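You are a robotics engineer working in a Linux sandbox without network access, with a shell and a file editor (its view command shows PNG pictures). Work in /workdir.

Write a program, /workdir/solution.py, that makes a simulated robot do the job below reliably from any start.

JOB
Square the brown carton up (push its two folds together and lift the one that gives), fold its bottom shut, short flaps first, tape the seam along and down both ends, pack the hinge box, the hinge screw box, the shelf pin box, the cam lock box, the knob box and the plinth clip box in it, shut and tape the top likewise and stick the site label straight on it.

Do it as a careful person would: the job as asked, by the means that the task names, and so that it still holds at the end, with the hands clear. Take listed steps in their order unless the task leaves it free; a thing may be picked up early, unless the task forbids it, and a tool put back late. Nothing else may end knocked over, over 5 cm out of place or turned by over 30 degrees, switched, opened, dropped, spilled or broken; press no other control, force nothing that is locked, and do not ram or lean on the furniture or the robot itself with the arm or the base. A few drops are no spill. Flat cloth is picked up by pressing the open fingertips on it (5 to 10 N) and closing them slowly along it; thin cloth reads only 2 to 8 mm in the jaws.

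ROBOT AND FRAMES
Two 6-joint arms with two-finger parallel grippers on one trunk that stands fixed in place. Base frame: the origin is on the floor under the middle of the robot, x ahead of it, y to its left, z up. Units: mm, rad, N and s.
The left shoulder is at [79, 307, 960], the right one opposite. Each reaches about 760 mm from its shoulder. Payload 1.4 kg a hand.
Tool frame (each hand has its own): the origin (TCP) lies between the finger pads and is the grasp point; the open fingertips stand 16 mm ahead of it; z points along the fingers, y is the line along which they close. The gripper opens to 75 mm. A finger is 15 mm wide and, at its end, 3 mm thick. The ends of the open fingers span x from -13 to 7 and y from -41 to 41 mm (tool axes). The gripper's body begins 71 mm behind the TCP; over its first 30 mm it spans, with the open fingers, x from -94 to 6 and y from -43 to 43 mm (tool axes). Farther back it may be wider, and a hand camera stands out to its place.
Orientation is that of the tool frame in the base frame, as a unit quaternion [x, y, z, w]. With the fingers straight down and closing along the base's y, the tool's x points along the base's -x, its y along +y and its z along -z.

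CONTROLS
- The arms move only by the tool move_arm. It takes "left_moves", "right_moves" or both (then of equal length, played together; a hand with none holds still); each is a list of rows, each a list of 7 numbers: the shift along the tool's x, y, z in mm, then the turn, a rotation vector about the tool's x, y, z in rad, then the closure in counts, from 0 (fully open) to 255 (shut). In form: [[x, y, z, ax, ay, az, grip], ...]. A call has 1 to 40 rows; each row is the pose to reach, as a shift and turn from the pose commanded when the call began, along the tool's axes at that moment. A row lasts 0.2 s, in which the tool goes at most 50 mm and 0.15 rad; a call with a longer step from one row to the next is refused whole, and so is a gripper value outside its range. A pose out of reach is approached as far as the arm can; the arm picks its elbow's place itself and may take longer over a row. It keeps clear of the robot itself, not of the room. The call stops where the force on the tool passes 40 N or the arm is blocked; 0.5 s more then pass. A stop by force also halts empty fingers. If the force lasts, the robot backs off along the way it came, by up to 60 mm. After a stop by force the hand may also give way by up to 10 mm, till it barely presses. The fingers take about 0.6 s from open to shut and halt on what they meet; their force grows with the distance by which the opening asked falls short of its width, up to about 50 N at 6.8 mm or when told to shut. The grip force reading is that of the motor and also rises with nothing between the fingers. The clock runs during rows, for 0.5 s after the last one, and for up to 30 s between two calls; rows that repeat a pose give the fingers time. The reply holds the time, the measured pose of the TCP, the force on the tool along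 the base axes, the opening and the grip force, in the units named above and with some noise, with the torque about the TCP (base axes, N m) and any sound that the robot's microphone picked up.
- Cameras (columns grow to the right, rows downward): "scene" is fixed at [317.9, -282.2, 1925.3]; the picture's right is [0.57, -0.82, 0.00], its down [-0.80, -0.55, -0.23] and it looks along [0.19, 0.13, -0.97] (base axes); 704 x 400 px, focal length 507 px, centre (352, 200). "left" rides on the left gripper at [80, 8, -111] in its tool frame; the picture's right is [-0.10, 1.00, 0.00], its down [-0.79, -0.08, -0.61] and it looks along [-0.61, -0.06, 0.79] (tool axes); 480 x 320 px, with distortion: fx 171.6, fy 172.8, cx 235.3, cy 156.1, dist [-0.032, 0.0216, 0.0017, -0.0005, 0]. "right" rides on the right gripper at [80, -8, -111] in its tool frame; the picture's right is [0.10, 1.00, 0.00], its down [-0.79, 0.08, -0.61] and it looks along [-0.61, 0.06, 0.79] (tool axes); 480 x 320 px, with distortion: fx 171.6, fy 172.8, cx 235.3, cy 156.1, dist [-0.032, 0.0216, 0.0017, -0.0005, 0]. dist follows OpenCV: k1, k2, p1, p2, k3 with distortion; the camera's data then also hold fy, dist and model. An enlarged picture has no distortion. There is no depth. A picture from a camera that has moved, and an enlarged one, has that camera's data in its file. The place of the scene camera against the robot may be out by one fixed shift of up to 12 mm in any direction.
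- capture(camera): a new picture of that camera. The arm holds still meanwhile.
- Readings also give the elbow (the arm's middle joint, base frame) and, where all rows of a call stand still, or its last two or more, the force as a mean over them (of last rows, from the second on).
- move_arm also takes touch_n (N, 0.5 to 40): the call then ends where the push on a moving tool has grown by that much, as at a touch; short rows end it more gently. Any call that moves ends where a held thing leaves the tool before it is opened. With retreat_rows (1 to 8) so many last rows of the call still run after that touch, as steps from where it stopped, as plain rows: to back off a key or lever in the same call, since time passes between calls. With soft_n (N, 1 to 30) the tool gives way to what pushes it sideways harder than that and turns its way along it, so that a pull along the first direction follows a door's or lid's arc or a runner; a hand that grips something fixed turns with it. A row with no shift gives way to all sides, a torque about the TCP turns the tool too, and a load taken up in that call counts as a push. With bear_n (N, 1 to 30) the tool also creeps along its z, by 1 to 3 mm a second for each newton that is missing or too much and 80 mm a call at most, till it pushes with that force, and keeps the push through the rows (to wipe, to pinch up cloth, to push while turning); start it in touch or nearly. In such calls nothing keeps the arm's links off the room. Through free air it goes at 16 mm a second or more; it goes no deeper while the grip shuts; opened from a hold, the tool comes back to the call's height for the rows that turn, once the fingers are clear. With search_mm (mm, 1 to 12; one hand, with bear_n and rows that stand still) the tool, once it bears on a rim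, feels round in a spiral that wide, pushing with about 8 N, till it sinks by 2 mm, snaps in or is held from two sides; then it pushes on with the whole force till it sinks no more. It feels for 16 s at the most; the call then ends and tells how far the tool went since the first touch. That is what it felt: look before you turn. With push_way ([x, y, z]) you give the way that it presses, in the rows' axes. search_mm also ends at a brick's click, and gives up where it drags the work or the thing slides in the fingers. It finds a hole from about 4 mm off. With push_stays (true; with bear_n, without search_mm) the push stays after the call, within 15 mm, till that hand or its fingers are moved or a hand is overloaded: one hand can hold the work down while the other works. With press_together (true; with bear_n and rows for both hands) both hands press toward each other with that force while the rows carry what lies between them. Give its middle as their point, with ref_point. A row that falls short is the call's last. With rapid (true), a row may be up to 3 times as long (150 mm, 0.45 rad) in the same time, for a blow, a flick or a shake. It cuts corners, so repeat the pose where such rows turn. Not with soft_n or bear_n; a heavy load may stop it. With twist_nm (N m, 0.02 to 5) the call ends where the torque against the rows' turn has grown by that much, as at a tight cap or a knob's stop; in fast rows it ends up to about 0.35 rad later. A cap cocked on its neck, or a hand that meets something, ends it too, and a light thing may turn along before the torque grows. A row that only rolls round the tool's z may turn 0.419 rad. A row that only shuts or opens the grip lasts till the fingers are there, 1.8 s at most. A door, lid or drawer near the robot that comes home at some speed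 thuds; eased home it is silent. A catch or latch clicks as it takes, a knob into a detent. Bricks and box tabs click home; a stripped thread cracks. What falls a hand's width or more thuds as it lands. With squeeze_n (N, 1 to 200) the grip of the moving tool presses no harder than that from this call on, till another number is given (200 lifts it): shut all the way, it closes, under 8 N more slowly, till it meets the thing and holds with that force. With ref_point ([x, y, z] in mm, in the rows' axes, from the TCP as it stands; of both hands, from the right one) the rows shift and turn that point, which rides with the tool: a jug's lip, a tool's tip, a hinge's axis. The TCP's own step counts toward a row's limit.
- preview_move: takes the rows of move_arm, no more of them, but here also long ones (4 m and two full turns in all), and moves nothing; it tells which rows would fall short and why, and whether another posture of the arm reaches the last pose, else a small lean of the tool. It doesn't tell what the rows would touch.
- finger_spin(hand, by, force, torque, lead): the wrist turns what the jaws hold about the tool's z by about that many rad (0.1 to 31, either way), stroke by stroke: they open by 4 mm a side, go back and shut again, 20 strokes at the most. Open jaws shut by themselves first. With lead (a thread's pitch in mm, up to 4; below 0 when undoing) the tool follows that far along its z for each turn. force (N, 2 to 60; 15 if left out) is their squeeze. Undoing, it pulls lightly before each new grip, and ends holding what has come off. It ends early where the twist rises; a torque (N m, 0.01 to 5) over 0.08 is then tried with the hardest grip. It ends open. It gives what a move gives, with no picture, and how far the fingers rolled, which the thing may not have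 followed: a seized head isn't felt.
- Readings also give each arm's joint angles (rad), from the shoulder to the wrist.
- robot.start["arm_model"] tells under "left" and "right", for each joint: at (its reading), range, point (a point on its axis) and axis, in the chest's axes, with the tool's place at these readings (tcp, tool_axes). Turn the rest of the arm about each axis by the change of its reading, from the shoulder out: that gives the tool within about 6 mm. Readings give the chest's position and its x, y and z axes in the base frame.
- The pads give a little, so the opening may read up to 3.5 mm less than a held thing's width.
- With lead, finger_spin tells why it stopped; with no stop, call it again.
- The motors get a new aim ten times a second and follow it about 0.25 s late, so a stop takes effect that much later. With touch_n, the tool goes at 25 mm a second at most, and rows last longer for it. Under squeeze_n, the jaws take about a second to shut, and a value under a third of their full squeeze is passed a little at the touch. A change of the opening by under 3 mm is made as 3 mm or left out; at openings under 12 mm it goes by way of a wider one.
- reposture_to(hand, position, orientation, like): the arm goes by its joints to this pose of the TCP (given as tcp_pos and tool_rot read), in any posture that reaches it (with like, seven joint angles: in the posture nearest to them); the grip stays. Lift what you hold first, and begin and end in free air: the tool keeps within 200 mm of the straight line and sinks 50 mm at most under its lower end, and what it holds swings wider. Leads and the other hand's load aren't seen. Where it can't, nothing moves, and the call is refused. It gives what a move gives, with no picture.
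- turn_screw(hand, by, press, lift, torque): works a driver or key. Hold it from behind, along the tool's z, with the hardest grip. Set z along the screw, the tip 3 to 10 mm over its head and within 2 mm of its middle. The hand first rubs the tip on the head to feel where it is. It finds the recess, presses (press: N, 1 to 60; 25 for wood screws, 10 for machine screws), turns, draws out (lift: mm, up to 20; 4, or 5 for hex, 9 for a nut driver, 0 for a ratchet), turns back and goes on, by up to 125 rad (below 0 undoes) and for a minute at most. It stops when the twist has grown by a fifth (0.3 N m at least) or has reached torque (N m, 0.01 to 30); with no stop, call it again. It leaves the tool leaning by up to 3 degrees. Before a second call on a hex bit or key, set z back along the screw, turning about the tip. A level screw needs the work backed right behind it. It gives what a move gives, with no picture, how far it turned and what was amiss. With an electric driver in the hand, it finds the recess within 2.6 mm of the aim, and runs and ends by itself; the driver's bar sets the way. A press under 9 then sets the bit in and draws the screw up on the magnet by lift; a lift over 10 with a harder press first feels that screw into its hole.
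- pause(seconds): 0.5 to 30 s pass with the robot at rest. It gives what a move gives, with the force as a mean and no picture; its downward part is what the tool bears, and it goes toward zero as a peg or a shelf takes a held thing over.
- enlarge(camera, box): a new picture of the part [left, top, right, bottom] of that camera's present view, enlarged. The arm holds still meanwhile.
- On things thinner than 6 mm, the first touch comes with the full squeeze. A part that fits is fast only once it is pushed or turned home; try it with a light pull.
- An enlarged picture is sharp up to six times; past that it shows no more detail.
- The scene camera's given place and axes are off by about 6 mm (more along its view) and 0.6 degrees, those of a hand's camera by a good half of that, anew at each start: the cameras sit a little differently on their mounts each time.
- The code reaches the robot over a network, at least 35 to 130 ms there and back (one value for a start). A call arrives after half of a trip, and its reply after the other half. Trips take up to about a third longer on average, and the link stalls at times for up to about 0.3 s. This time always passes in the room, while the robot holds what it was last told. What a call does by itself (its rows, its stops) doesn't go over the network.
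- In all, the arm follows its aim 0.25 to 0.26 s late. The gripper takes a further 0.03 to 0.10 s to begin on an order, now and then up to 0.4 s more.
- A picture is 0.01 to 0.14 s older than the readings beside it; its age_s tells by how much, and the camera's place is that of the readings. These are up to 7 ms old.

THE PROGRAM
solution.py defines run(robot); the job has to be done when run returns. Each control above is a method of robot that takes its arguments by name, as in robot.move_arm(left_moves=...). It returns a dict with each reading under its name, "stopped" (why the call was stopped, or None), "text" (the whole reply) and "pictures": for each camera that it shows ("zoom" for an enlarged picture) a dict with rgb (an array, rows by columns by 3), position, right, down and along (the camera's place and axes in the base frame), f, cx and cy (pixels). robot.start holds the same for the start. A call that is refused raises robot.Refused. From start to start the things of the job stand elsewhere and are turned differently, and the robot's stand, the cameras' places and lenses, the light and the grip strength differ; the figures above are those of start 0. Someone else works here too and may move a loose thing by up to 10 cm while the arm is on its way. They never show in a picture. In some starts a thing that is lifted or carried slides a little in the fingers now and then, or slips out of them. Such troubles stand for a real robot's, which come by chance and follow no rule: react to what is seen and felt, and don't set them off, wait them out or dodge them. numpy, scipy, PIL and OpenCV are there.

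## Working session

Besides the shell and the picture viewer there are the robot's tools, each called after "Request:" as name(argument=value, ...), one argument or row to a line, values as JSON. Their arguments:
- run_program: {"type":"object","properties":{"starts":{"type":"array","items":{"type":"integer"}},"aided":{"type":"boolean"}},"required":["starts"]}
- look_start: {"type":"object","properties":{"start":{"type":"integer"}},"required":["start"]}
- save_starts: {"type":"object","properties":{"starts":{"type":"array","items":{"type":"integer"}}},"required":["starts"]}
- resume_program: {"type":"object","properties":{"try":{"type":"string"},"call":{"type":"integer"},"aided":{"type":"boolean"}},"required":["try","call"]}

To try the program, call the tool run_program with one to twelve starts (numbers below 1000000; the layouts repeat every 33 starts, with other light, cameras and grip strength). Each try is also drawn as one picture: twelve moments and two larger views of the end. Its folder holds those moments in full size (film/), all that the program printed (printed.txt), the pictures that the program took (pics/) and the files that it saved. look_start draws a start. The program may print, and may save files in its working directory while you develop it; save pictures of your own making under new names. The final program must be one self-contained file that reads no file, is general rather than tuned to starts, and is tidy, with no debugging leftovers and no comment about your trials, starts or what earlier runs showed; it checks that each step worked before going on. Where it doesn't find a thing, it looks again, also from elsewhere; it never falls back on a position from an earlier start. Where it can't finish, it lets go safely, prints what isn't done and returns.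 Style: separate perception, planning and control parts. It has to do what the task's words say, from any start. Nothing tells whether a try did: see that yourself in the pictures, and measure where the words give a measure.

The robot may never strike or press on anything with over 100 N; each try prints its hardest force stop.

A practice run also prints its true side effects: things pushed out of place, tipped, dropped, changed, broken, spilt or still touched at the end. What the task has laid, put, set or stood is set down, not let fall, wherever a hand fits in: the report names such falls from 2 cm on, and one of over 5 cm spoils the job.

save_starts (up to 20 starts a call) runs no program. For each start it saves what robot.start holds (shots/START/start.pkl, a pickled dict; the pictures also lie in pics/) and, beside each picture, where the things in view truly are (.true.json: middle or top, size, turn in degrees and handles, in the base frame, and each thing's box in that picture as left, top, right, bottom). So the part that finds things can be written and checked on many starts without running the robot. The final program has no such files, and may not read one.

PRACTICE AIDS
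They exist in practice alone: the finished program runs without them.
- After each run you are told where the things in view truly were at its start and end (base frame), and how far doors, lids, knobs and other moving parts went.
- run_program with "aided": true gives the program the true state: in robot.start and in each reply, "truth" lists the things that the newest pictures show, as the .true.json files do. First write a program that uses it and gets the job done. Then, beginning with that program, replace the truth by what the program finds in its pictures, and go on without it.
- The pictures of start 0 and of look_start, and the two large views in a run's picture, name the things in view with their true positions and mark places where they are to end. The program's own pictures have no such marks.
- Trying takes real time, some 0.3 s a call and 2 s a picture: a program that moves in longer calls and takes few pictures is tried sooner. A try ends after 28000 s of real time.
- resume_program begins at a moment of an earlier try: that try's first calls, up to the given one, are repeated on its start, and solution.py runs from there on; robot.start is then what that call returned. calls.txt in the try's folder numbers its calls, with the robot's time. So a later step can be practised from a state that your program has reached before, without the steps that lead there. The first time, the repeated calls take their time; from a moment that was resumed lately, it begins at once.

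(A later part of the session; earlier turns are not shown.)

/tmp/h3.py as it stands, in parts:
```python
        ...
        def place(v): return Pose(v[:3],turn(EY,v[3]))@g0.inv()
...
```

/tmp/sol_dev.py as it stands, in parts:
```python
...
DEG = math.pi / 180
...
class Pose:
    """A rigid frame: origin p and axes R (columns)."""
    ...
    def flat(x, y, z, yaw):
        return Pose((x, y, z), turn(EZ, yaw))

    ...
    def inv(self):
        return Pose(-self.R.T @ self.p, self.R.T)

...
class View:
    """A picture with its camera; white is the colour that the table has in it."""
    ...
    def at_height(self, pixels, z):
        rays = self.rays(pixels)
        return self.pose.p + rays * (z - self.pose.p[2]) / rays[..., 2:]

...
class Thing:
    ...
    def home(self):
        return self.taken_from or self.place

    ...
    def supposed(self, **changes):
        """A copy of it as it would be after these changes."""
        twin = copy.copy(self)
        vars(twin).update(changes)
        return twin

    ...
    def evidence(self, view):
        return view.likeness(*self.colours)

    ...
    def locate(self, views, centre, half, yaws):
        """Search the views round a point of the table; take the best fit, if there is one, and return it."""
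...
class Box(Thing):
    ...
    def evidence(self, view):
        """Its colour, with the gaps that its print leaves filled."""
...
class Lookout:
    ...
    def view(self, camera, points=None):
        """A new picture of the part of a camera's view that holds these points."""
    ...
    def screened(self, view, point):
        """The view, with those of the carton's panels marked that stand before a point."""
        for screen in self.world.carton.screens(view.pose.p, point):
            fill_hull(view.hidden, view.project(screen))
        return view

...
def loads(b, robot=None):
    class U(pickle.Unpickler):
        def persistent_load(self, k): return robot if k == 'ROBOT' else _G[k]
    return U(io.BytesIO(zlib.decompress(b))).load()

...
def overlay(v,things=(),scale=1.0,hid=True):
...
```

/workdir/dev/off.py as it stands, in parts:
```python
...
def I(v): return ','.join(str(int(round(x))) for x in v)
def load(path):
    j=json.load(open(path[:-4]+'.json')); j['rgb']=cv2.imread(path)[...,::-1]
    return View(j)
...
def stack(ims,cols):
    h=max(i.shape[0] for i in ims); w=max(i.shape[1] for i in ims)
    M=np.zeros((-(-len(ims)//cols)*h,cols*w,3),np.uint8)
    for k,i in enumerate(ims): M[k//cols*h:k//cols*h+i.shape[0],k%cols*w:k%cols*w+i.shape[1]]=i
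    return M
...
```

```bash
cd /workdir/dev; sed -n 380,714p p_skills.py; cat z_job.py
```

```text
            self.rig.move(100, right=straddle.leaving())
            raise Trouble("something keeps a short flap from being overbent")
        self.expect(flap, 84)

    def long_flap(self, kind, which):
        return self.plan(kind, which, start=self.carton.flaps[which] / DEG)

    def crease_far_flap(self):
        """Where the right flap can't be overbent, the right hand keeps it down till the far flap reaches over it."""
        if self.is_bent(Carton.FAR):
            return
        flap = self.long_flap(FarFlap, Carton.FAR)
        if self.carton.other_end_shut:
            hold, flap = self.approach(self.carton, self.plan(HoldDown, Carton.RIGHT), flap)
            self.take_flap(flap)
            self.rig.move(60, settle=1, right=[hold.at(35), hold.at(0, 4)])
            self.bend(self.left, flap.bending(flap.start, 45), 80)
            st('far 45'); peek()  # dev
            self.rig.move(100, right=[hold.at(0), hold.at(100)])
            self.finish_crease(flap, 45)
        else:
            self.eyes.watch(self.right, self.carton.top().p)
            flap, = self.approach(self.carton, flap)
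            self.take_flap(flap)
            self.finish_crease(flap, flap.start)

    def take_flap(self, flap):
        self.rig.move(100, left=flap.at(flap.start, 40))
        self.pinch(self.left, flap.at(flap.start), flap.outline()[:1])
        self.rig.move(80, left=flap.at(flap.start, down=10))

    def finish_crease(self, flap, angle):
        self.bend(self.left, flap.bending(angle, 80), 80, settle=3)
        st('80', ['left']); peek()  # dev
        self.rig.move(80, left=[flap.at(each, down=down) for each, down in ((70, 8), (60, 5), (50, 2), (40, 0))])
        self.rig.move(100, left=[20.0, 20.0, flap.outline()[-1]])
        self.expect(Carton.RIGHT, 84)
        near, far = self.carton.flaps[2:] / DEG
        self.tell_apart([(near, 40), (near, far)], 4, 10)
        self.check_bent(Carton.FAR)

    def shut(self):
        """Bring both long flaps down; the left hand stays pressing them."""
        if self.carton.flaps[2:].min() > 72 * DEG:
            press, = self.approach(self.carton, Press(self.carton.top()))
            self.rig.move(100, settle=1, left=press.outline())
        else:
            clasp, press = self.clasp(), Press(self.carton.top())
            self.rig.travel(self.left, press.at(40), self.world.blocks())
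            self.rig.move(100, settle=1, left=press.outline()[1:], right=[clasp.at(0, force, 45) for force in (19, 0)])
            self.rig.move(right=clasp.at(60, 0, 45))
        self.left.busy, self.right.busy = True, False
        st('pressed', ['left']); log('   press', press.frame.inv() @ self.left.at @ TIP_CORNER); peek()  # dev
        if (press.frame.inv() @ self.left.at @ TIP_CORNER)[2] > 10:
            raise Trouble("the long flaps do not lie flat")

    def clasp(self):
        """The right hand takes both long flaps down and holds them flat; the left one helps if they stand high."""
        clasp = self.planner.suit(Clasp(self.carton.top()), self.carton)
        if self.carton.flaps[2:].min() > 46 * DEG:
            clasp, = self.approach(self.carton, clasp)
            self.rig.move(60, right=[clasp.at(*row) for row in ((48, 0), (30, 6), (17, 12))])
        else:
            clasp = self.hand_over(*self.approach(self.carton, clasp, self.long_flap(NearFlap, Carton.NEAR)))
        self.rig.move(60, settle=1, right=clasp.at(0, 19, 45))
        st('flat')  # dev
        self.right.busy = True
        self.look_at_carton(3, 2, flaps=np.full(4, math.pi / 2))
        if self.eyes.long_flap_stands():
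            raise Trouble("a long flap got away")
        return clasp

    def hand_over(self, clasp, flap):
        """The left hand folds the near flap and lets go when the right hand bears on both long flaps."""
        self.take_flap(flap)
        self.bend(self.left, flap.bending(flap.start, flap.end), 80)
        self.left.busy, self.carton.flaps[Carton.NEAR] = True, flap.end * DEG
        self.look_at_carton(3, 2)
        self.left.busy = False
        clasp = self.planner.suit(Clasp(self.carton.top(), roll=clasp.roll, slant=0.3), self.carton)
        self.rig.travel(self.right, clasp.at(100), self.world.blocks())
        self.rig.move(60, settle=2, right=[clasp.at(*row) for row in ((48, 0), (32, 6), (17, 8))])
        st('clasp'); peek()  # dev
        self.rig.move(100, left=[flap.at(flap.end), 20.0, flap.outline()[-1]], right=clasp.at(17, 14))
        return clasp


class Taper(Skill):
    """Handles the tape gun."""

    seen_in_hand = None

    def lay_gun(self, goal):
        carry = self.pick(self.gun, self.planner.carrying_gun(goal), 18).laying()
        self.rig.move(80, right=carry.at(18, SHUT))
        self.put(self.gun, carry)

    def park_gun(self):
        for _ in range(3):
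            if place := self.planner.gun_parking():
                self.lay_gun(place)
            if not place or self.planner.holding_gun(self.gun.place).ease > 0.3:
                break
        self.gun.fallen = False

    def retrieve_gun(self):
        if self.gun.fallen:
            self.eyes.find(self.gun)
            self.park_gun()

    def return_gun(self):
        self.retrieve_gun()
        self.lay_gun(self.planner.gun_return())
        shift, angle = self.gun.place.gap(self.gun.home)
        if shift > 43 or angle > 26 * DEG:
            raise Trouble("the tape gun does not lie as it was found")

    def tape(self):
        hold = self.job.persist(self.take_gun, functools.partial(self.eyes.find, self.gun))
        stroke, steady = self.start_strip(hold)
        stroke = self.lead(stroke, Stroke.FIRST_CORNER, Stroke.FIRST_HALF[0])
        stroke, first_laid = self.roll(stroke, Stroke.FIRST_HALF, -EZ * Stroke.TOP_PUSH)
        self.carton.taped |= self.rig.heard.count("rip") >= 3
        if not self.carton.taped:
            raise Trouble("the tape did not stick to the flaps")
        self.rig.move(120, settle=1, left=steady.entry())
        stroke, second_laid = self.roll(stroke, Stroke.SECOND_HALF, -EZ * Stroke.TOP_PUSH)
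        stroke = self.lead(stroke, Stroke.LAST_CORNER, Stroke.SINKING[0])
        stroke, end_laid = self.roll(stroke, Stroke.SINKING, -EY * Stroke.WALL_PUSH)
        self.rig.move(60, right=[stroke.at(*row) for row in Stroke.CUTTING])
        self.carton.sealed = first_laid and second_laid and end_laid
        self.rig.move(100, right=[stroke.at(*row) for row in Stroke.LEAVING])
        self.rig.move(120, left=[steady.at(0), steady.at(60)])
        self.left.busy = False
        self.bring(self.gun, hold)
        if not self.carton.sealed:
            raise Trouble("the strip of tape has a gap")

    def take_gun(self):
        """Bring the gun to the carton, which is located before the two arms hide it."""
        self.retrieve_gun()
        if self.planner.holding_gun(self.gun.place).ease < 0.3:
            self.park_gun()
        hold = self.seize(self.gun, self.planner.holding_gun(self.gun.place))
        self.seen_in_hand = self.eyes.gun_in_hand(hold.grasp().inv())
        self.lift(self.gun, hold, hold.rise)
        self.confirm(self.carton)
        carton_truth()  # dev
        self.line_up([self.planner.taping(hold.grasp())], self.carton.top().p)
        return hold

    def present_grasp(self, grasp):
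        """The grasp, changed by as much as the gun has slid in the fingers since it was last seen."""
        before, self.seen_in_hand = self.seen_in_hand, self.eyes.gun_in_hand(self.seen_in_hand)
        return grasp @ before @ self.seen_in_hand.inv()

    def start_strip(self, hold):
        """Tape the right wall; returns the stroke and the way to steady the carton for its second half."""
        stroke = self.planner.taping(self.present_grasp(hold.grasp()))
        steady = self.planner.steadying(stroke, self.carton)
        log('plan', dm(stroke), dm(steady))  # dev
        if min(stroke.ease, steady.ease + 0.5) < 0:
            raise Trouble("the hands have no room to run the tape")
        self.rig.move(60, right=[stroke.outline()[0], stroke.at(*Stroke.RISING[0])])
        stroke, laid = self.roll(stroke, Stroke.RISING, EY * Stroke.WALL_PUSH)
        if not laid:
            raise Trouble("the tape did not stick")
        return stroke, steady

    def lead(self, stroke, rows, landing):
        """Take the roller round a corner; returns the stroke suited to where the gun and the carton then are."""
        self.rig.move(60, settle=1, right=[self.right.at, *(stroke.at(*row) for row in rows)])
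        stroke = stroke.varied(grasp=self.present_grasp(stroke.grasp))
        _, yielded, higher = self.carton.top().inv() @ stroke.frame.p
        if abs(yielded) > 8:
            self.look_at_carton()
            stroke = stroke.varied(frame=self.carton.top().moved(EZ * higher))
        self.rig.move(60, right=[stroke.at(*rows[-1]), stroke.at(*landing)])
        return stroke

    def roll(self, stroke, rows, force):
        """Roll along a face, trimming the aim of the soft arm.

        Returns the stroke shifted to where the face was felt, and whether tape was heard to run out unbroken.
        """
        way, trim = force / np.linalg.norm(force), np.zeros(3)
        self.rig.heard.clear()
        for row in rows:
            self.rig.move(60, right=stroke.at(*row, force, trim))
            error = stroke.roller(self.right.at) - (0, *row[:2])
            log('   roller', row, 'arms', round(Obstacles(STAND[:1], self.left.balls()).gaps(self.right.balls()[:-14]).min()), round(Obstacles(STAND[:1], self.left.balls()).gaps(self.right.balls()[-14:]).min()), I(error), 'trim', I(trim), 'push', stroke.frame.R.T @ self.right.push(stroke.grasp.inv() @ Gun.ROLLER))  # dev
            if np.abs(error).max() > 24:
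                raise Trouble("the gun's roller has lost its way")
            stroke = stroke.varied(frame=stroke.frame.stepped(way * np.clip(error @ way, -8, 4)))
            trim = trim - 0.5 * (error - way * (error @ way))
        return stroke, "rip" in self.rig.heard and "snap" not in self.rig.heard


class Packer(Skill):
    """Puts the boxes into the carton."""

    box = tried = tried_at = blocked = None

    def pack(self):
        for _ in range(4 * len(self.world.boxes)):
            if not self.world.loose_boxes():
                return
            self.job.persist(self.pack_next, self.look_again, 7)
        raise Trouble("a box cannot be got into the carton")

    def look_again(self):
        """The box that was being handled may have fallen into the carton, onto its end or against another."""
        box = self.box
        if box.loose and self.carton.surrounds(box.place.p):
            box.loose = False
        elif box.loose:
            self.find_box()
            for _ in range(2):
                if box.height > box.length:
                    self.job.persist(self.topple, self.find_box)
                    self.find_box()
            box.failures = () if self.has_moved() else (*box.failures, self.tried)
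        self.eyes.boxes_moved()

    def has_moved(self):
        return self.box.place.gap(self.tried_at)[0] > 20

    def find_box(self):
        def stir():
            self.eyes.glimpse(self.box)
            self.topple()

        self.job.persist(functools.partial(self.eyes.find, self.box), stir)

    def topple(self):
        sweep = self.planner.sweeping(self.box)
        log('plan', dm(sweep), sweep.side, sweep.course, I(self.box.place.p))  # dev
        if sweep.ease > 0:
            self.line_up([sweep], self.box.place.p)
            self.rig.move(60, **{sweep.side: sweep.outline()[1:]})
            self.box.place = self.box.place.moved(50 * vec(cos(sweep.course), sin(sweep.course), 0))

    def pack_next(self):
        """Stow the next box, or bring it to a place from which it can be stowed."""
        if not self.world.loose_boxes():
            return
        grasp, *laying = self.planner.next_box()
        self.box, self.tried, self.tried_at = grasp.box, type(grasp), grasp.box.place
        if isinstance(grasp, Nudge):
            self.nudge(grasp)
        elif laying:
            hand, idle = self.rig.hands[grasp.side], self.rig.hands[other(grasp.side)]
            self.eyes.give_way(idle, laying[0].frame.p, np.vstack([each.balls(hand.arm) for each in (grasp, *laying)]))
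            self.pick(grasp.box, grasp, grasp.rise)
            self.bring(grasp.box, *laying)
        else:
            self.stow(self.pick(grasp.box, grasp, grasp.rise))

    def nudge(self, plan):
        self.slide(self.box, plan)
        self.eyes.find(self.box)
        if not self.has_moved():
            raise Trouble(f"the {self.box.name} did not slide")
        self.box.failures = ()

    def stow(self, grasp):
        box, opening = grasp.box, grasp.box.width + 6
        box.failures = ()
        stow, = self.job.persist(lambda: self.approach(self.carton, self.planner.stowing(grasp)))
        self.rig.move(120, right=stow.at(45, SHUT))
        self.rig.move(50, settle=1, right=stow.at(-3, SHUT))
        st('down', ['right']); log('   off', stow.frame.R.T @ (self.right.at.p - stow.at(0, SHUT).pose.p))  # dev
        if not self.right.holds(box) or self.right.at.gap(stow.at(0, SHUT).pose)[0] > 16:
            self.note_blocked(stow)
            self.rig.move(120, right=[stow.at(45, SHUT), stow.above(SHUT)])
            raise Trouble(f"the {box.name} did not get down to its place in the carton")
        self.right.set_free()
        box.place = stow.frame @ stow.slot
        self.carton.contents += (Filling(*stow.slot.p + EZ * (box.height - 1), box.length),)
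        self.rig.move(120, right=[stow.at(0, SHUT), *[opening] * 3, stow.at(45, opening), stow.above(opening)])
        view = self.eyes.view("right"); cv2.imwrite(f'peek_{self.rig.robot.n:04d}.jpg', overlay(view, [b for b in self.world.boxes if not b.loose])); t = self.rig.robot.truth.get(box.name)  # dev
        log('   missing', box.missing_from(view), 'slot', I(box.place.p), round(box.place.yaw / DEG), t and (t['centre'], t['yaw'], t.get('tilt')))  # dev

    def note_blocked(self, stow):
        """A slot that is found blocked twice running counts as filled up to where the box stopped."""
        if self.blocked and self.blocked.gap(stow.slot)[0] < 20:
            stopped_short = self.right.at.p[2] - stow.at(0, SHUT).pose.p[2]
            self.carton.contents += (Filling(*stow.slot.p + EZ * stopped_short, self.box.length),)
        self.blocked = stow.slot


class Labeller(Skill):
    """Sticks the label on the shut carton."""

    def stick(self):
        label = self.world.label
        if not label.loose:
            return
        grasp, laying = self.planner.labelling()
        hand = self.rig.hands[grasp.side]
        self.pick(label, grasp, grasp.rise)
        laying = self.lined_up(*self.approach(self.carton, laying))
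        self.rig.move(40, settle=1, **{hand.side: [laying.outline()[0], *laying.lowering()]})
        hand.set_free()
        st('laid', [hand.side]); peek(laying.frame.p + (0, 0, 75), 100)  # dev
        self.rig.move(40, **{hand.side: [12.0] * 3 + laying.leaving()})

    def lined_up(self, laying):
        """See that the label hangs in the fingers; returns the manoeuvre suited to any slip that is clearly seen."""
        self.rig.hands[laying.side].load = Load()
        expected = laying.frame.stepped(laying.hover())
        hanging = HangingLabel(expected, laying.pitch)
        try:
            self.eyes.find(hanging)
        except Trouble:
            self.eyes.find(hanging.supposed(enough=0.35))
        slid = expected.inv() @ hanging.place
        slip = vec(*slid.p, slid.yaw)
        slid = Pose.flat(*slip * (np.abs(slip) > (25, 8, 1, 3 * DEG)))
        self.world.label.place = laying.frame
        return laying.varied(frame=expected @ (expected @ slid).inv() @ laying.frame)

    def smooth(self):
        label = self.world.label
        self.eyes.find(label)
        dab, = self.approach(self.carton, self.planner.dabbing())
        self.rig.move(90, right=[*dab.dabs(), dab.outline()[0]])
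        self.eyes.watch(self.right, dab.frame.p)
        self.eyes.find(self.carton)
        self.eyes.find(label)
        corners = self.carton.top().inv() @ label.corners()
        askew = abs(wrap(label.place.yaw - self.carton.place.yaw - math.pi / 2, math.pi))
        log('   label', I(corners.mean(0)), askew / DEG, {k: v for k, v in self.rig.robot.truth.get('site label', {}).items() if k != 'box'})  # dev
        if askew > 5 * DEG or np.any(np.abs(corners[:, :2]) > (Carton.HALF_WIDTH + 2, Carton.HALF_LENGTH)):
            print(f"Not done well: the label is {askew / DEG:.0f} degrees askew or reaches over an edge.")


# ======================================================================================
# The job
# ======================================================================================

class Job:
    """Does the steps in their order, each until it has worked."""

    def __init__(self, robot):
        self.rig, self.world = Rig(robot), World()
        self.eyes = Lookout(self.rig, self.world)
        self.planner = Planner({side: hand.arm for side, hand in self.rig.hands.items()}, self.world)
        self.equip()  # dev
    def equip(self):  # dev
        self.squarer, self.turner, self.taper = Squarer(self), Turner(self), Taper(self)
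        self.folder, self.packer, self.labeller = Folder(self), Packer(self), Labeller(self)

    def persist(self, step, look_again=None, attempts=4):
        """Do a step; after a trouble let go, look again and have another go."""
        hands = [hand for hand in self.rig.hands.values() if not hand.busy]
        for left in reversed(range(attempts)):
            try:
                return step()
            except Trouble as trouble:
                log('TROUBLE', self.rig.robot.n, trouble); peek()  # dev
                Skill(self).recover(hands)
                if not left or any(hand.thing and not hand.holds(hand.thing) for hand in self.rig.hands.values()):
                    raise
                print(f"Trying again, since {trouble}.")
                if isinstance(trouble, Barred):
                    self.eyes.clear_away([hand for hand in hands if not hand.busy])
                if look_again:
                    look_again()

    def set_carton_right(self):
        self.folder.look_again()
        self.persist(self.turner.straighten, self.folder.look_again, 2)

    def seal(self):
        if not self.world.carton.sealed:
            self.turner.straighten()
            self.folder.crease_far_flap()
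            self.folder.shut()
            self.taper.tape()

    def withdraw(self):
        self.eyes.clear_away(self.rig.hands.values())

    def steps(self):
        """For each step: what it is for, the step, how to look again after a trouble, and how often to try."""
        turner, folder, taper = self.turner, self.folder, self.taper
        carton, gun, label = (functools.partial(self.eyes.find, thing)
                              for thing in (self.world.carton, self.world.gun, self.world.label))

        def closing(end):
            folds = folder.bend_short_flaps, folder.tuck_left_flap, folder.crease_far_flap
            return [(f"fold the {end}", turner.straighten, folder.look_again, 3),
                    *((f"fold the {end}", fold, self.set_carton_right, 5) for fold in folds),
                    (f"tape the {end}", self.seal, folder.look_again, 4)]

        return [("find the things", self.eyes.survey, None, 2),
                ("square the carton up", self.squarer.square, self.squarer.look_again, 7),
                ("stand the carton up", turner.stand_up, carton, 4),
                ("lay the tape gun ready", taper.park_gun, gun, 4),
                *closing("bottom"),
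                ("lay the tape gun ready", taper.retrieve_gun, gun, 4),
                *(("turn the carton over", step, carton, 4)
                  for step in (turner.lay_down, turner.stand_up, turner.straighten)),
                ("pack the boxes", self.packer.pack, None, 1),
                *closing("top"),
                ("stick the label on", self.labeller.stick, label, 3),
                ("smooth the label down", self.labeller.smooth, carton, 3),
                ("put the tape gun back", taper.return_gun, gun, 4),
                ("take the hands away", self.withdraw, None, 2)]

    def run(self):
        steps = self.steps()
        for done, (_, *step) in enumerate(steps):
            if not dev_step(self, done, step[0]): continue  # dev
            try:
                self.persist(*step)
            except Exception as trouble:
                log('GAVE UP', self.rig.robot.n, trouble if isinstance(trouble, Trouble) else traceback.format_exc())  # dev
                with contextlib.suppress(Trouble):
                    Skill(self).recover(self.rig.hands.values())
                    self.withdraw()
                undone = dict.fromkeys(purpose for purpose, *_ in steps[done:])
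                print(f"Stopped, since {trouble}. Not done: {', '.join(undone)}.")
                return
        print("The carton is packed, taped and labelled.")


def run(robot):
    return begin(robot).run()  # dev
    Job(robot).run()
```

```bash
cd /workdir/dev; cat devtools.py; cat off.py; cat build.py; cat exp/s.py; cat ed.py; cat sy.sh
```

```text
# ---------------- development aids (not part of the final program) ----------------
import traceback, pickle, json, time, sys, io, zlib
np.set_printoptions(precision=1, suppress=True, linewidth=170)
_LOG = ['']; DRY = False; STRICT = False; _G = globals()
def log(*a):
    _LOG.append(' '.join(f'{x:.2f}' if isinstance(x, float) else str(x) for x in a))
    with open('log.txt', 'w') as f: f.write('\n'.join(_LOG) + '\n')
def I(v): return ','.join(str(int(round(x))) for x in v)

class Spy:
    def __init__(self, robot, n0=0):
        self._r = robot; self.n = n0; self.Refused = robot.Refused; self.start = robot.start
        self.truth = {t['name']: t for t in robot.start.get('truth', [])}; self.fresh = list(self.truth); self.clock = 0
    def __getattr__(self, name):
        f = getattr(self._r, name)
        def call(**k):
            r = f(**k); self.n += 1
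            self.clock = r.get('clock', self.clock)
            if r.get('truth'):
                self.truth.update({t['name']: t for t in r['truth']}); self.fresh = [t['name'] for t in r['truth']]
            extra = [l for l in r['text'].split('\n') if not l.startswith(('clock', 'left_', 'right_', 'chest', 'taken', 'left joints', 'right joints', 'stops so far'))]
            if extra and name not in ('enlarge',): log('   !!', self.n, ' | '.join(extra).replace('; the commanded pose is now the measured one','').replace(', approached as far as the arm can',''))
            if r.get('stopped') and STRICT: raise RuntimeError(r['stopped'])
            return r
        return call

class _P(pickle.Pickler):
    def persistent_id(self, o):
        if isinstance(o, type) and _G.get(o.__name__) is o and o.__name__ != 'Rotation': return o.__name__
        if isinstance(o, Spy): return 'ROBOT'
def dumps(o):
    b = io.BytesIO(); _P(b).dump(o); return zlib.compress(b.getvalue(), 3)
def loads(b, robot=None):
    class U(pickle.Unpickler):
        def persistent_load(self, k): return robot if k == 'ROBOT' else _G[k]
    return U(io.BytesIO(zlib.decompress(b))).load()

def checkpoint(job, name):
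    job.rig.note(job.rig.robot.pause(seconds=0.5))
    for v in job.eyes.wide.values(): v.rgb = None
    with open(f'cp_{name}.pkl', 'wb') as f: f.write(dumps((job.rig.robot.n, job)))
    log('== checkpoint', name, 'call', job.rig.robot.n, f't{job.rig.robot.clock:.0f}')

def begin(robot):
    spy = Spy(robot)
    if not RESUME: job = Job(spy)
    else:
        spy.n, job = min((loads(b, spy) for b in RESUME), key=lambda c: sum(math.dist(h.read.p, robot.start[s + '_tcp_pos']) for s, h in c[1].rig.hands.items())); job.equip(); job.planner.rated = {}; vars(job.world.carton).setdefault('sealed', False); [vars(h).setdefault('thing', None) for h in job.rig.hands.values()]; job.world.boxes.sort(key=lambda b: [k[0] for k in Box.KINDS].index(b.name))
    _G['JOB'] = job
    return job

def st(tag, sides=SIDES):
    rig = JOB.rig
    log(f'[{rig.robot.n}] {tag}', *[f'| {s[0]} tip {I(h.at @ TIP)} lag {I(h.at.p - h.aim.p)} push {I(h.push())} g{h.gap:.1f}' for s, h in rig.hands.items() if s in sides])

def zoom(centre, radius, camera='scene'):
    v = JOB.eyes.whole(camera); c = np.array(centre, float)
    return JOB.eyes.view(camera, [c + v.pose.R[:, 1] * radius, c - v.pose.R[:, 1] * radius])

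def carton_truth():
    r = JOB.rig.robot; T = r.truth; out = []
    for n in sorted(r.fresh):
        t = T[n]
        if n == 'brown carton': out.append(f"carton {I(t['centre'])} yaw {t['yaw']} tilt {t['tilt']}")
        elif 'carton' in n and 'now' in t and (abs(t['now']) > 1.5): out.append(''.join(w[0] for w in n.split()[2:]) + f" {t['now']:.0f}")
    if out: log('    truth:', ', '.join(out))

def why(P, m, *touched, balls=None):
    arm = P.arms[m.side]; w = P.world; worst = (9, '')
    groups = {'table': w.blocks()[:1], 'stand': list(STAND), **{t.name[:6]: t.blocks() for t in w.things() if t.name not in [x.name for x in touched]}}
    for k, s in enumerate(m.outline()):
        r = arm.room(s.pose); q = arm.joints(s.pose)
        worst = min(worst, (r / 12 / DEG, f'step{k} joints {None if q is None else I(q / DEG)}'))
        if q is None: continue
        worst = min(worst, (arm.room(arm.aim(s, m.load())) / 6 / DEG, f'step{k} aim'))
        B = arm_balls(arm, q, np.vstack([hand_balls(s.opening), m.load().balls])); want = wanted_gaps(B)
        for n, b in groups.items():
            g = Obstacles(b).gaps(B); i = np.argmin(g / want); worst = min(worst, (g[i] / want[i], f'step{k} ball{i} {n} {g[i]:.0f}mm'))
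        if balls is not None:
            g = Obstacles(STAND[:1], balls).gaps(B); i = np.argmin(g / want); worst = min(worst, (g[i] / want[i] + 1e-6, f'step{k} ball{i} balls {g[i]:.0f}mm'))
    return worst[1]
def dm(m): return type(m).__name__ + '(' + ' '.join(f'{getattr(m, k, None)}' for k in m.choices) + f') {m.ease:.2f}'

PEEK = True; SAVE = True
def peek(centre=None, radius=230):
    if PEEK and not DRY and JOB.world.carton.place:
        c = JOB.world.carton; v = zoom(c.place.p + (0, 0, 100) if centre is None else centre, radius); carton_truth()
        cv2.imwrite(f'peek_{JOB.rig.robot.n:04d}.jpg', v.rgb[..., ::-1])
def overlay(v,things=(),scale=1.0,hid=True):
    im=v.rgb[...,::-1].copy()
    if hid: im[v.hidden>0.5]=(im[v.hidden>0.5]*0.7+np.array([70,0,70])).clip(0,255)
    for t in things:
        if t.place:
            for s in t.solids():
                p=v.project(t.place@s)
                if np.abs(p).max()<5000: cv2.polylines(im,[cv2.convexHull((p*8).round().astype(np.int32))],True,(0,255,0),1,cv2.LINE_AA,3)
    return cv2.resize(im,None,fx=scale,fy=scale,interpolation=cv2.INTER_AREA)
def seen(t, was, views, last, fits):
    extra = f' spread {t.spread / DEG:.0f} flaps {I(t.flaps / DEG)}' if isinstance(t, Carton) else ''
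    text = f'  saw {t.name} by {"".join(v.camera[0] for v in views)} {last} ' + (f'at {I(t.place.p[:2])}/{t.place.yaw / DEG:.0f} moved {I(t.place.p[:2] - was.p[:2])}/{(t.place.yaw - was.yaw) / DEG:.1f}{extra}' if fits else 'FAILED')
    if 'JOB' not in _G: return print(text)
    n = JOB.rig.robot.n; log(f'[{n}]' + text)
    if SAVE:
        cv2.imwrite(f'saw_{n:04d}.jpg', np.hstack([overlay(v, [t], 320 / v.size[1]) for v in views]))
        slim = [copy.copy(v) for v in views]
        for v in slim: vars(v).pop('tone', None)
        open(f'saw_{n:04d}.pkl', 'wb').write(dumps((t.supposed(place=was), slim)))
FIRST = None; LAST = 99
def dev_step(job, k, step):
    if k < (getattr(job, 'at_step', 0) if FIRST is None else FIRST) or k > LAST + 1: return False
    if k > getattr(job, 'at_step', 0): job.at_step = k; checkpoint(job, f'{k:02d}'); _LOG[-1] += ' -> ' + step.__name__
    return k <= LAST
# offline helpers
import glob,json,pickle,os,sys,time
for _p in sorted(glob.glob('/workdir/dev/[a-z]_*.py')): exec(compile(open(_p).read(),_p,'exec'))
np.set_printoptions(precision=1, suppress=True, linewidth=170)
def I(v): return ','.join(str(int(round(x))) for x in v)
def load(path):
    j=json.load(open(path[:-4]+'.json')); j['rgb']=cv2.imread(path)[...,::-1]
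    return View(j)
def rect(v,frame,ur,vr,res,grid=10):
    """picture of the frame's xy plane: x to the right, y down"""
    us=np.arange(ur[0],ur[1],res);vs=np.arange(vr[0],vr[1],res)
    U,V=np.meshgrid(us,vs); px=v.project(frame@np.stack([U,V,U*0],-1)).astype('f4')
    im=cv2.remap(v.rgb[...,::-1].copy(),px[...,0],px[...,1],cv2.INTER_CUBIC)
    if grid:
      for u in range(int(math.ceil(ur[0]/grid))*grid,int(ur[1]),grid):
        for w in range(int(math.ceil(vr[0]/grid))*grid,int(vr[1]),grid):
            c=(int(round((u-ur[0])/res)),int(round((w-vr[0])/res)))
            big=u%(5*grid)==0 and w%(5*grid)==0
            cv2.circle(im,c,2 if big else 1,(0,0,255) if big else (255,80,0),-1)
            if big: cv2.putText(im,f'{u},{w}',(c[0]+2,c[1]-3),0,0.35,(0,200,0),1)
    return im
def stack(ims,cols):
    h=max(i.shape[0] for i in ims); w=max(i.shape[1] for i in ims)
    M=np.zeros((-(-len(ims)//cols)*h,cols*w,3),np.uint8)
    for k,i in enumerate(ims): M[k//cols*h:k//cols*h+i.shape[0],k%cols*w:k%cols*w+i.shape[1]]=i
    return M
def truth(s):
    T={}
    for c in ('left','right','scene'): T.update({t['name']:t for t in json.load(open(f'/workdir/shots/{s}/pics/000_{c}.true.json'))['things']})
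    return T
def flat_truth(s):
    T=truth(s)
    if 'brown carton' in T: t=T['brown carton']; return Pose.flat(*t['centre'][:2],740,(t['yaw']+90)*DEG)
    for n,off in (('back wall',170),('left wall',-35)):
        if 'brown carton '+n in T:
            t=T['brown carton '+n]; a=t['axis']; return Pose.flat(*t['centre'][:2],740,math.atan2(-a[1],-a[0])).stepped((0,off,0))
    t=T['brown carton inside']; return Pose.flat(*t['top'][:2],740,(t['yaw']+90)*DEG).stepped((45,0,0))
exec(compile(open('/workdir/dev/devtools.py').read(),'devtools','exec'))
if 'Job' not in globals():
    class Job: pass
def views(s,run='051'): return loads(open(f'/workdir/runs/{run}_start{s}/views.pkl','rb').read())
def survey_views(run):
    """the survey's views of a run, rebuilt from its pictures with the calibration that it ended with"""
    n,job=loads(open(f'{run}/cp_01.pkl','rb').read()); eyes,rig=job.eyes,job.rig
    files=[f for f in sorted(glob.glob(f'{run}/pics/*_zoom.png'),key=lambda f:int(os.path.basename(f).split('_')[0]))][1:20]
    class R:
        def enlarge(s,**k): return {'pictures':{'zoom':s.pic}}
    rig.robot=R(); out=[]
    for k,f in enumerate(files):
        cam='scene' if k<3 else 'left' if k<11 else 'right'
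        pic=json.load(open(f[:-4]+'.json')); pic['rgb']=cv2.imread(f)[...,::-1]; rig.robot.pic=pic
        for s,h in rig.hands.items():
            h.read=View(pic).told@eyes.seats[s].inv() if s==cam else h.arm.chain(vec(*eyes.ASIDE[s])*DEG)[1]
        out.append(eyes.view(cam))
    return job,out
def planner_for(s):
    d=pickle.load(open('/workdir/dev/worlds.pkl','rb'))[s] if isinstance(s,int) else s
    w=World(); w.edge=d['edge']; w.height=740.0; w.surveyed=True
    for t in (w.carton,w.gun,w.label,w.card,*w.boxes):
        if t.name in d['things']: x,y,a=d['things'][t.name]; t.place=Pose.flat(x,y,740,a)
    w.leftmost=max(t.corners()[:,1].max() for t in w.things())
    class R: start=pickle.load(open('/workdir/shots/3/start.pkl','rb'))
    rig=Rig(R); return Planner({k:h.arm for k,h in rig.hands.items()},w)
import sys,glob
# usage: build.py exp.py [checkpoint.pkl]   |  build.py final
parts=sorted(glob.glob('/workdir/dev/[a-z]_*.py'))
src=''.join(open(p).read() for p in parts)
if sys.argv[1]=='final':
    src=''.join(l for l in src.splitlines(True) if not l.rstrip().endswith('# dev'))
else:
    src+=open('/workdir/dev/devtools.py').read()+'\nRESUME = %r\n'%([open(a,'rb').read() for a in sys.argv[2:]],)+open(sys.argv[1]).read()
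compile(src,'solution.py','exec')
open('/workdir/solution.py','w').write(src)
LAST = 99
class F:
    def __init__(s,n): s.n='/workdir/dev/'+n; s.s=open(s.n).read()
    def __enter__(s): return s
    def __exit__(s,t,*a):
        if t is None: open(s.n,'w').write(s.s)
    def sub(s,a,b,new):
        i=s.s.index(a); j=s.s.index(b,i) if b else len(s.s); s.s=s.s[:i]+new+s.s[j:]
    def rep(s,a,b,n=1):
        assert s.s.count(a)>=1 and (n==0 or s.s.count(a)==n),(s.s.count(a),a); s.s=s.s.replace(a,b)
#!/bin/bash
# sy.sh FIRST LAST
cd /workdir/dev; python3 build.py exp/a.py; cp ../solution.py /tmp/sol_dev.py; python3 build.py final
export OMP_NUM_THREADS=1 SOL=/tmp/sol_dev.py
if [ $1 = -v ]; then python3 synth.py "$@"; exit; fi
M=$((($1+$2)/2)); python3 synth.py $1 $M > /tmp/s1.txt 2>&1 & python3 synth.py $M $2 > /tmp/s2.txt 2>&1; wait
cat /tmp/s1.txt /tmp/s2.txt > /tmp/s.txt; echo "$(grep -c ' ok ' /tmp/s.txt) ok of $(wc -l < /tmp/s.txt)"; grep -vE " ok [0-9]+s [NS]*$" /tmp/s.txt | sed 's/the hands have no room to work on the/NOROOM/g' | cut -c1-200
```

```bash
cd /workdir/runs/137_start165; sed -n 565,600p calls.txt | cut -c1-200; ls pics | tail -60 | tr '\n' ' '; cat printed.txt; ls ../138_start165 | tr '\n' ' ' | cut -c1-600
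```

```text
565 926.4 s enlarge
566 926.5 s enlarge
567 928.5 s move_arm
568 928.6 s enlarge
569 928.7 s enlarge
570 930.5 s move_arm
571 932.3 s move_arm
572 933.5 s move_arm
573 935.7 s move_arm
574 936.5 s move_arm
575 938.3 s move_arm
576 940.0 s move_arm
577 940.1 s enlarge
578 940.2 s enlarge
579 940.2 s enlarge
580 940.4 s enlarge
581 940.6 s enlarge
582 940.6 s enlarge
583 945.7 s move_arm
584 946.5 s reposture_to
585 950.3 s move_arm
586 951.0 s move_arm
587 951.8 s reposture_to
588 951.9 s enlarge
589 956.4 s move_arm
590 958.8 s move_arm
591 959.6 s move_arm
592 959.7 s enlarge
593 959.8 s enlarge
594 961.0 s move_arm
595 962.8 s move_arm
596 964.6 s move_arm
597 965.6 s move_arm
598 969.6 s move_arm
599 972.0 s move_arm
554_zoom.json 554_zoom.png 571_zoom.json 571_zoom.png 585_zoom.json 585_zoom.png 588_zoom.json 588_zoom.png 589_zoom.json 589_zoom.png 595_zoom.json 595_zoom.png 596_zoom.json 596_zoom.png 597_zoom.json 597_zoom.png 600_zoom.json 600_zoom.png 601_zoom.json 601_zoom.png 605_zoom.json 605_zoom.png 606_zoom.json 606_zoom.png 607_zoom.json 607_zoom.png 614_zoom.json 614_zoom.png 615_zoom.json 615_zoom.png 616_zoom.json 616_zoom.png 617_zoom.json 617_zoom.png 618_zoom.json 618_zoom.png 619_zoom.json 619_zoom.png 621_zoom.json 621_zoom.png 622_zoom.json 622_zoom.png 630_zoom.json 630_zoom.png 631_zoom.json 631_zoom.png 632_zoom.json 632_zoom.png 633_zoom.json 633_zoom.png 634_zoom.json 634_zoom.png 635_zoom.json 635_zoom.png 641_zoom.json 641_zoom.png 645_zoom.json 645_zoom.png 646_zoom.json 646_zoom.png Trying again, since stopped in row 3 (right hand): the held thing left the tool; the commanded pose is now the measured one.
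Trying again, since stopped in row 7 (right hand): the held thing left the tool; the commanded pose is now the measured one.
Stopped, since the tape gun is not to be seen. Not done: put the tape gun back, take the hands away.
calls.txt cp_01.pkl cp_02.pkl cp_03.pkl cp_04.pkl cp_05.pkl cp_06.pkl cp_07.pkl cp_08.pkl cp_09.pkl cp_10.pkl cp_11.pkl cp_12.pkl cp_13.pkl cp_14.pkl cp_15.pkl cp_16.pkl cp_17.pkl cp_18.pkl cp_19.pkl cp_20.pkl cp_21.pkl cp_22.pkl film film.png log.txt peek_0122.jpg peek_0124.jpg peek_0127.jpg peek_0130.jpg peek_0145.jpg peek_0147.jpg peek_0164.jpg peek_0185.jpg peek_0197.jpg peek_0259.jpg peek_0294.jpg peek_0303.jpg peek_0326.jpg peek_0354.jpg peek_0361.jpg peek_0396.jpg peek_0427.jpg peek_0455.jpg peek_0467.jpg peek_0469.jpg peek_0472.jpg peek_0488.jpg peek_0490.jpg peek_0505.jpg peek_0508.jp
```

```bash
cd /workdir/dev; cat m_rig.py; grep -n "class Glance" -A32 g_moves.py
```

```text
# ======================================================================================
# Control: the robot's calls in terms of real poses in the base frame
# ======================================================================================

# A row of a call: the real pose aimed at, the opening, and the pose that the robot is told for it.
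Row = collections.namedtuple("Row", "aim opening told")


class Hand:
    """What one hand was told and what it reads."""

    def __init__(self, side):
        self.side, self.arm = side, Arm(side)
        self.read = self.told = self.aim = self.gap = None
        self.opening, self.in_step = OPEN, False
        self.set_free()

    def set_free(self):
        self.thing, self.grasp, self.load, self.busy = None, None, Load(), False

    def take(self, thing, grasp):
        self.thing, self.grasp, self.load, self.busy = thing, grasp, thing.load(grasp.grasp().inv()), True

    def lose_aim(self, read):
        self.told, self.aim, self.in_step = read, self.arm.real(read), False

    def holds(self, thing):
        return abs(self.gap - thing.width) < 9

    def place_of_load(self, height):
        """The place at this height straight under what the hand carries."""
        pose = self.at @ self.grasp.grasp().inv()
        return Pose.flat(*pose.p[:2], height, pose.yaw)

    @property
    def at(self):
        return self.arm.real(self.read)

    def push(self, part=TIP):
        """The force that a part of the hand exerts, judged by how far the soft arm is held off its aim."""
        return self.arm.push(self.read, self.told, part, self.load)

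    def shape(self):
        """Balls that cover the hand and its load, in the tool frame."""
        return np.vstack([hand_balls(self.gap), self.load.balls])

    def balls(self):
        return arm_balls(self.arm, self.arm.joints(self.read) + self.arm.offsets, self.shape())


class Rig:
    """Turns paths of the hands into the robot's calls."""

    ROW_TIME, LONGEST_ROW = 0.2, (48.0, 0.144)

    def __init__(self, robot):
        self.robot, self.heard = robot, []
        self.hands = {side: Hand(side) for side in SIDES}
        self.left, self.right = self.hands.values()
        self.note(robot.start)
        for hand in self.hands.values():
            hand.told = hand.aim = hand.read

    def note(self, reply):
        for side, hand in self.hands.items():
            hand.read = Pose(reply[side + "_tcp_pos"], Rotation.from_quat(reply[side + "_tool_rot"]).as_matrix())
            hand.gap = reply[side + "_finger_gap"]
        for sounds in re.findall("heard: (.*)", reply["text"]):
            self.heard += sounds.split(", ")
        return reply

    def move(self, speed=200.0, spin=0.6, settle=0, left=None, right=None, **options):
        """Go through waypoints, each a step, a pose or an opening."""
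        paths = {hand: self._waypoints(hand, path)
                 for hand, path in ((self.left, left), (self.right, right)) if path is not None}
        rows = self._rows(paths, speed, spin)
        for hand in rows:
            rows[hand] += rows[hand][-1:] * settle
            allowed = min(-0.03, hand.arm.room(hand.aim) - 0.01)
            if any(hand.arm.room(pose) < max(allowed, -0.5) for pose, _ in rows[hand]):
                raise Trouble(f"the {hand.side} hand cannot reach that far")
            rows[hand] = [Row(aim, opening, hand.arm.reading(aim)) for aim, opening in rows[hand]]
        while any(rows.values()):
            rows = self._shortened(rows)
            count = min(self._rows_in_one_call(hand, rows[hand]) for hand in rows)
            done = self._play({hand: rows[hand][:count] for hand in rows}, options)
            rows = {hand: rows[hand][done:] for hand in rows}

    @staticmethod
    def _waypoints(hand, path):
        points = [(hand.aim, hand.opening)]
        for goal in path if isinstance(path, list) else [path]:
            aim, opening = points[-1]
            if isinstance(goal, (Pose, Step)):
                step = Step(goal) if isinstance(goal, Pose) else goal
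                aim, goal = hand.arm.aim(step, hand.load), step.opening
            points.append((aim, opening if goal is None else goal))
        return points

    def _rows(self, paths, speed, spin):
        """Cut the hands' paths into rows of equal time, keeping the hands in step."""
        count = max(map(len, paths.values()))
        paths = {hand: path + path[-1:] * (count - len(path)) for hand, path in paths.items()}
        times = [0.0]
        for k in range(1, count):
            gaps = np.array([path[k - 1][0].gap(path[k][0]) for path in paths.values()])
            needed = (gaps / (speed, spin)).max() / self.ROW_TIME
            times.append(times[-1] + (needed if needed > 1e-6 else 1.0))
        rows = {hand: [] for hand in paths}
        for place in np.interp(np.linspace(0, times[-1], math.ceil(times[-1]) + 1)[1:], times, range(count)):
            k = max(1, math.ceil(place - 1e-9))
            for hand, path in paths.items():
                rows[hand].append((path[k - 1][0].toward(path[k][0], place - k + 1), path[k][1]))
        return rows

    @staticmethod
    def _shortened(rows):
        """Cut rows that are too long into parts, such as the first one after a stop."""
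        pairs = {hand: list(zip([Row(hand.aim, hand.opening, hand.told), *steps], steps))
                 for hand, steps in rows.items()}
        gaps = np.array([[a.told.gap(b.told) for a, b in each] for each in pairs.values()])
        counts = 1 + (gaps / Rig.LONGEST_ROW).max(axis=(0, 2)).astype(int)
        return {hand: [Row(a.aim.toward(b.aim, share), b.opening, a.told.toward(b.told, share))
                       for (a, b), count in zip(each, counts) for share in np.linspace(0, 1, count + 1)[1:]]
                for hand, each in pairs.items()}

    @staticmethod
    def _rows_in_one_call(hand, rows):
        for count, row in enumerate(rows[:40]):
            if hand.aim.gap(row.aim)[1] > 2.0:
                return count
        return min(40, len(rows))

    def _play(self, rows, options):
        """One call; returns the number of rows that it did."""
        moves = {}
        for hand, steps in rows.items():
            shifts = [hand.told.inv() @ row.told for row in steps]
            moves[hand.side + "_moves"] = [[*shift.p.tolist(), *rotvec(shift.R).tolist(), self._closure(row.opening)]
                                           for shift, row in zip(shifts, steps)]
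        resting = {hand: hand.read for hand in self.hands.values() if hand not in rows}
        try:
            reply = self.note(self.robot.move_arm(**moves, **options))
        except self.robot.Refused as refusal:
            raise Trouble(f"a move was refused: {refusal}") from refusal
        news = " ".join(line for line in reply["text"].split("\n") if re.search("^stopped in|out of reach", line))
        last_row = re.search(r"row (\d+)", news)
        done = min(int(last_row[1]) if last_row else math.inf, *map(len, rows.values()))
        for hand, steps in rows.items():
            hand.aim, hand.opening, hand.told = steps[done - 1]
        if reply["stopped"] or news:
            named = [self.hands[side] for side in re.findall("(left|right) hand", news)] or rows
            for hand in rows if reply["stopped"] else named:
                hand.lose_aim(hand.read)
            if reply["stopped"]:
                self._press_on(resting)
            if "left the tool" not in news or any(hand.load.weight for hand in named):
                raise Trouble(news or reply["stopped"])
        return done

    def _press_on(self, resting):
        """A stop also makes the robot aim a resting hand at where it stood; one that was pressing has to go on."""
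        for hand, read in resting.items():
            aim = hand.aim
            hand.lose_aim(read)
            if hand.busy and not hand.thing:
                self.move(100, **{hand.side: aim})

    @staticmethod
    def _closure(opening):
        return round(255 * (1 - min(max(opening / OPEN, 0), 1)))

    def travel(self, hand, step, blocks, speed=220.0):
        """Go through free air to a step, round the blocks and the other arm."""
        opening = hand.opening if step.opening is None else step.opening
        shape = hand.shape() if opening == hand.opening else np.vstack([hand.shape(), hand_balls(opening)])
        obstacles = Obstacles(blocks, self.hands[other(hand.side)].balls())
        way = plan_way(hand.arm, hand.at, step.pose, shape, obstacles, 25.0)
        if way is None:
            raise Barred(f"there is no free way for the {hand.side} hand")
        self.move(speed, **{hand.side: [Step(pose, opening) for pose in way]})
        self.get_in_step(hand)

    def stop_pushing(self, hands):
        if hands:
            with contextlib.suppress(Trouble):
                self.move(**{hand.side: hand.at for hand in hands})

    def let_go(self, hand):
        """Open the fingers if they hold something, and back off along them."""
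        hand.set_free()
        opening = min(hand.gap + 20, OPEN) if hand.gap > hand.opening + 0.3 else hand.opening
        ways = [hand.at.stepped(-EZ * back).moved(EZ * up) for back, up in ((55, 15), (55, 0), (25, 0), (0, 25))]
        with contextlib.suppress(Trouble):
            way = next((way for way in ways if hand.arm.room(way) > 0.02), hand.at)
            self.move(100, **{hand.side: [opening, opening, way]})

    def get_in_step(self, hand):
        """After a stop the robot's own aim is only roughly known; a move by the joints sets it anew."""
        if not hand.in_step:
            with contextlib.suppress(self.robot.Refused):
                self.note(self.robot.reposture_to(hand=hand.side, position=hand.told.p.tolist(),
                                                  orientation=Rotation.from_matrix(hand.told.R).as_quat().tolist()))
                hand.in_step = True
73:class Glance(Manoeuvre):
74-    """A hand's camera looks at the origin of the frame from that hand's side of the table."""
75-
76-    choices = dict(distance=(400, 480, 320, 560), slope=(40, 28, 52, 18), bearing=(65, 45, 85, 25, 105),
77-                   roll=(90, 0, 180))
78-
79-    def outline(self):
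80-        bearing = -self.bearing if self.side == "left" else self.bearing
81-        camera = facing((0, 0, 0), bearing, self.slope, self.roll).stepped((0, 0, -self.distance))
82-        return [self.step(camera @ self.camera.inv(), OPEN)]
83-
84-
85-class Slide(Manoeuvre):
86-    """A fingertip on the flat carton that takes it to a goal, together with one of the other hand."""
87-
88-    choices = dict(pitch=(80, 70, 60, 52), lean=(10, 20), along=(0, -40, -80), heading=(0, -30, -60))
89-
90-    def spot(self, sign):
91-        return vec(self.along, 160 * sign, 10)
92-
93-    def at(self, share, up, down=0.0, drag=0.0):
94-        sign = 1 if self.side == "left" else -1
95-        frame = self.frame.toward(self.goal, share)
96-        pose = facing(self.spot(sign) + EZ * up, self.heading, self.pitch, 0, -self.lean * sign, TIP_CORNER)
97-        way = self.goal @ pose.p - self.frame @ pose.p
98-        return Step(frame @ pose, SHUT, way * drag / (1 + np.linalg.norm(way)) - EZ * down, TIP_CORNER)
99-
100-    def aptness(self):
101-        """The fingertip only grips while the fingers point down by more than 45 degrees."""
102-        return (math.asin(-self.at(0, 0).pose.R[2, 2]) / DEG - 45) / 5
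103-
104-    def outline(self):
105-        return [self.at(0, 50), self.at(0, 0, 6), self.at(0.5, 0), self.at(1, 0, 6), self.at(1, 50)]
```

```bash
mkdir -p /tmp/w; cat > /tmp/w/g165.py <<'E'
exec(open('/workdir/dev/off.py').read())
n,job=loads(open('/workdir/runs/138_start165/cp_21.pkl','rb').read()); eyes,rig,w=job.eyes,job.rig,job.world
run='/workdir/runs/137_start165/pics/'
class R:
    def enlarge(s,**k): return {'pictures':{'zoom':s.pic}}
rig.robot=R()
def pic(k):
    p=json.load(open(f'{run}{k}_zoom.json')); p['rgb']=cv2.imread(f'{run}{k}_zoom.png')[...,::-1]; return p
for k in (630,631,632,633,634,635,641,645,646): p=pic(k); print(k,I(p['position']),round(p['f']),p['rgb'].shape)
def group(ks,cams,gap):
    for k,c in zip(ks,cams):
        if c!='scene': rig.hands[c].read=View(pic(k)).told@eyes.seats[c].inv(); rig.hands[c].gap=gap
    out=[]
    for k,c in zip(ks,cams): rig.robot.pic=pic(k); out.append(eyes.view(c))
    return out
print('gun',I(w.gun.place.p),w.gun.place.yaw/DEG,'home',I(w.gun.home.p),w.gun.home.yaw/DEG)
E
cd /workdir; OMP_NUM_THREADS=1 python3 /tmp/w/g165.py; ls runs/137_start165; cat /workdir/ends.py
```

```text
630 269,-432,1874 1997 (400, 704, 3)
631 337,-728,892 212 (320, 480, 3)
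632 353,67,1024 697 (320, 480, 3)
633 269,-432,1874 722 (400, 704, 3)
634 337,-728,892 171 (320, 480, 3)
635 353,67,1024 190 (320, 480, 3)
641 269,-432,1874 722 (400, 704, 3)
645 269,-432,1874 722 (400, 704, 3)
646 231,-792,900 171 (320, 480, 3)
gun 452,-602,742 46.21833728690708 home 571,-660,742 3.2898749640946514
calls.txt
film
film.png
pics
printed.txt
solution.py
import sys,glob
from PIL import Image
ds=sorted(glob.glob('/workdir/runs/%s_start*'%sys.argv[1]))
ims=[Image.open(d+'/film.png').convert('RGB').crop((0,610,640,990)) for d in ds]
for part in range(0,len(ims),4):
    m=Image.new('RGB',(1280,760))
    for k,im in enumerate(ims[part:part+4]): m.paste(im,((k%2)*640,(k//2)*380))
    m.save('/tmp/ends%d.png'%(part//4))
print(ds)
```

```bash
cat >> /tmp/w/g165.py <<'E'
g=w.gun; g.fallen=True
rows=[]
for ks,cams,gap in (((633,634,635),('scene','right','left'),0),((645,646),('scene','right'),0)):
    V=group(ks,cams,gap)
    c=View(pic(630)).at_height((352,200),770); c[2]=w.height
    t=g.supposed(place=Pose.flat(*c,20*DEG))
    V=[eyes.screened(v,c) for v in V]
    f=t.locate(V,t.place.p,(330,330),t.place.yaw+t.turns); print(f)
    rows+= [overlay(v,[t]) for v in V]+[cv2.cvtColor((t.evidence(v)*255).astype('u1'),cv2.COLOR_GRAY2BGR) for v in V[:2]]
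cv2.imwrite('/tmp/m.png',stack(rows,3))
E
cd /workdir; OMP_NUM_THREADS=1 python3 /tmp/w/g165.py | tail -4
```

```text
  saw tape gun by srl [0.44, 0.71] at 498,-628/32 moved -94,-12/12.3
Fit(values=array([ 498.1, -628. ,    0.6,  740.4]), agreement=np.float64(0.7112299465240641), spread=array([0.5, 0.4, 0. , 0.4]))
  saw tape gun by sr [0.56, 0.84, np.float64(3.4)] at 491,-614/4 moved -101,2/-15.9
Fit(values=array([ 490.7, -613.9,    0.1,  740.7]), agreement=np.float64(0.8409090909090909), spread=array([1.3, 3.4, 0.1, 3.6]))
```

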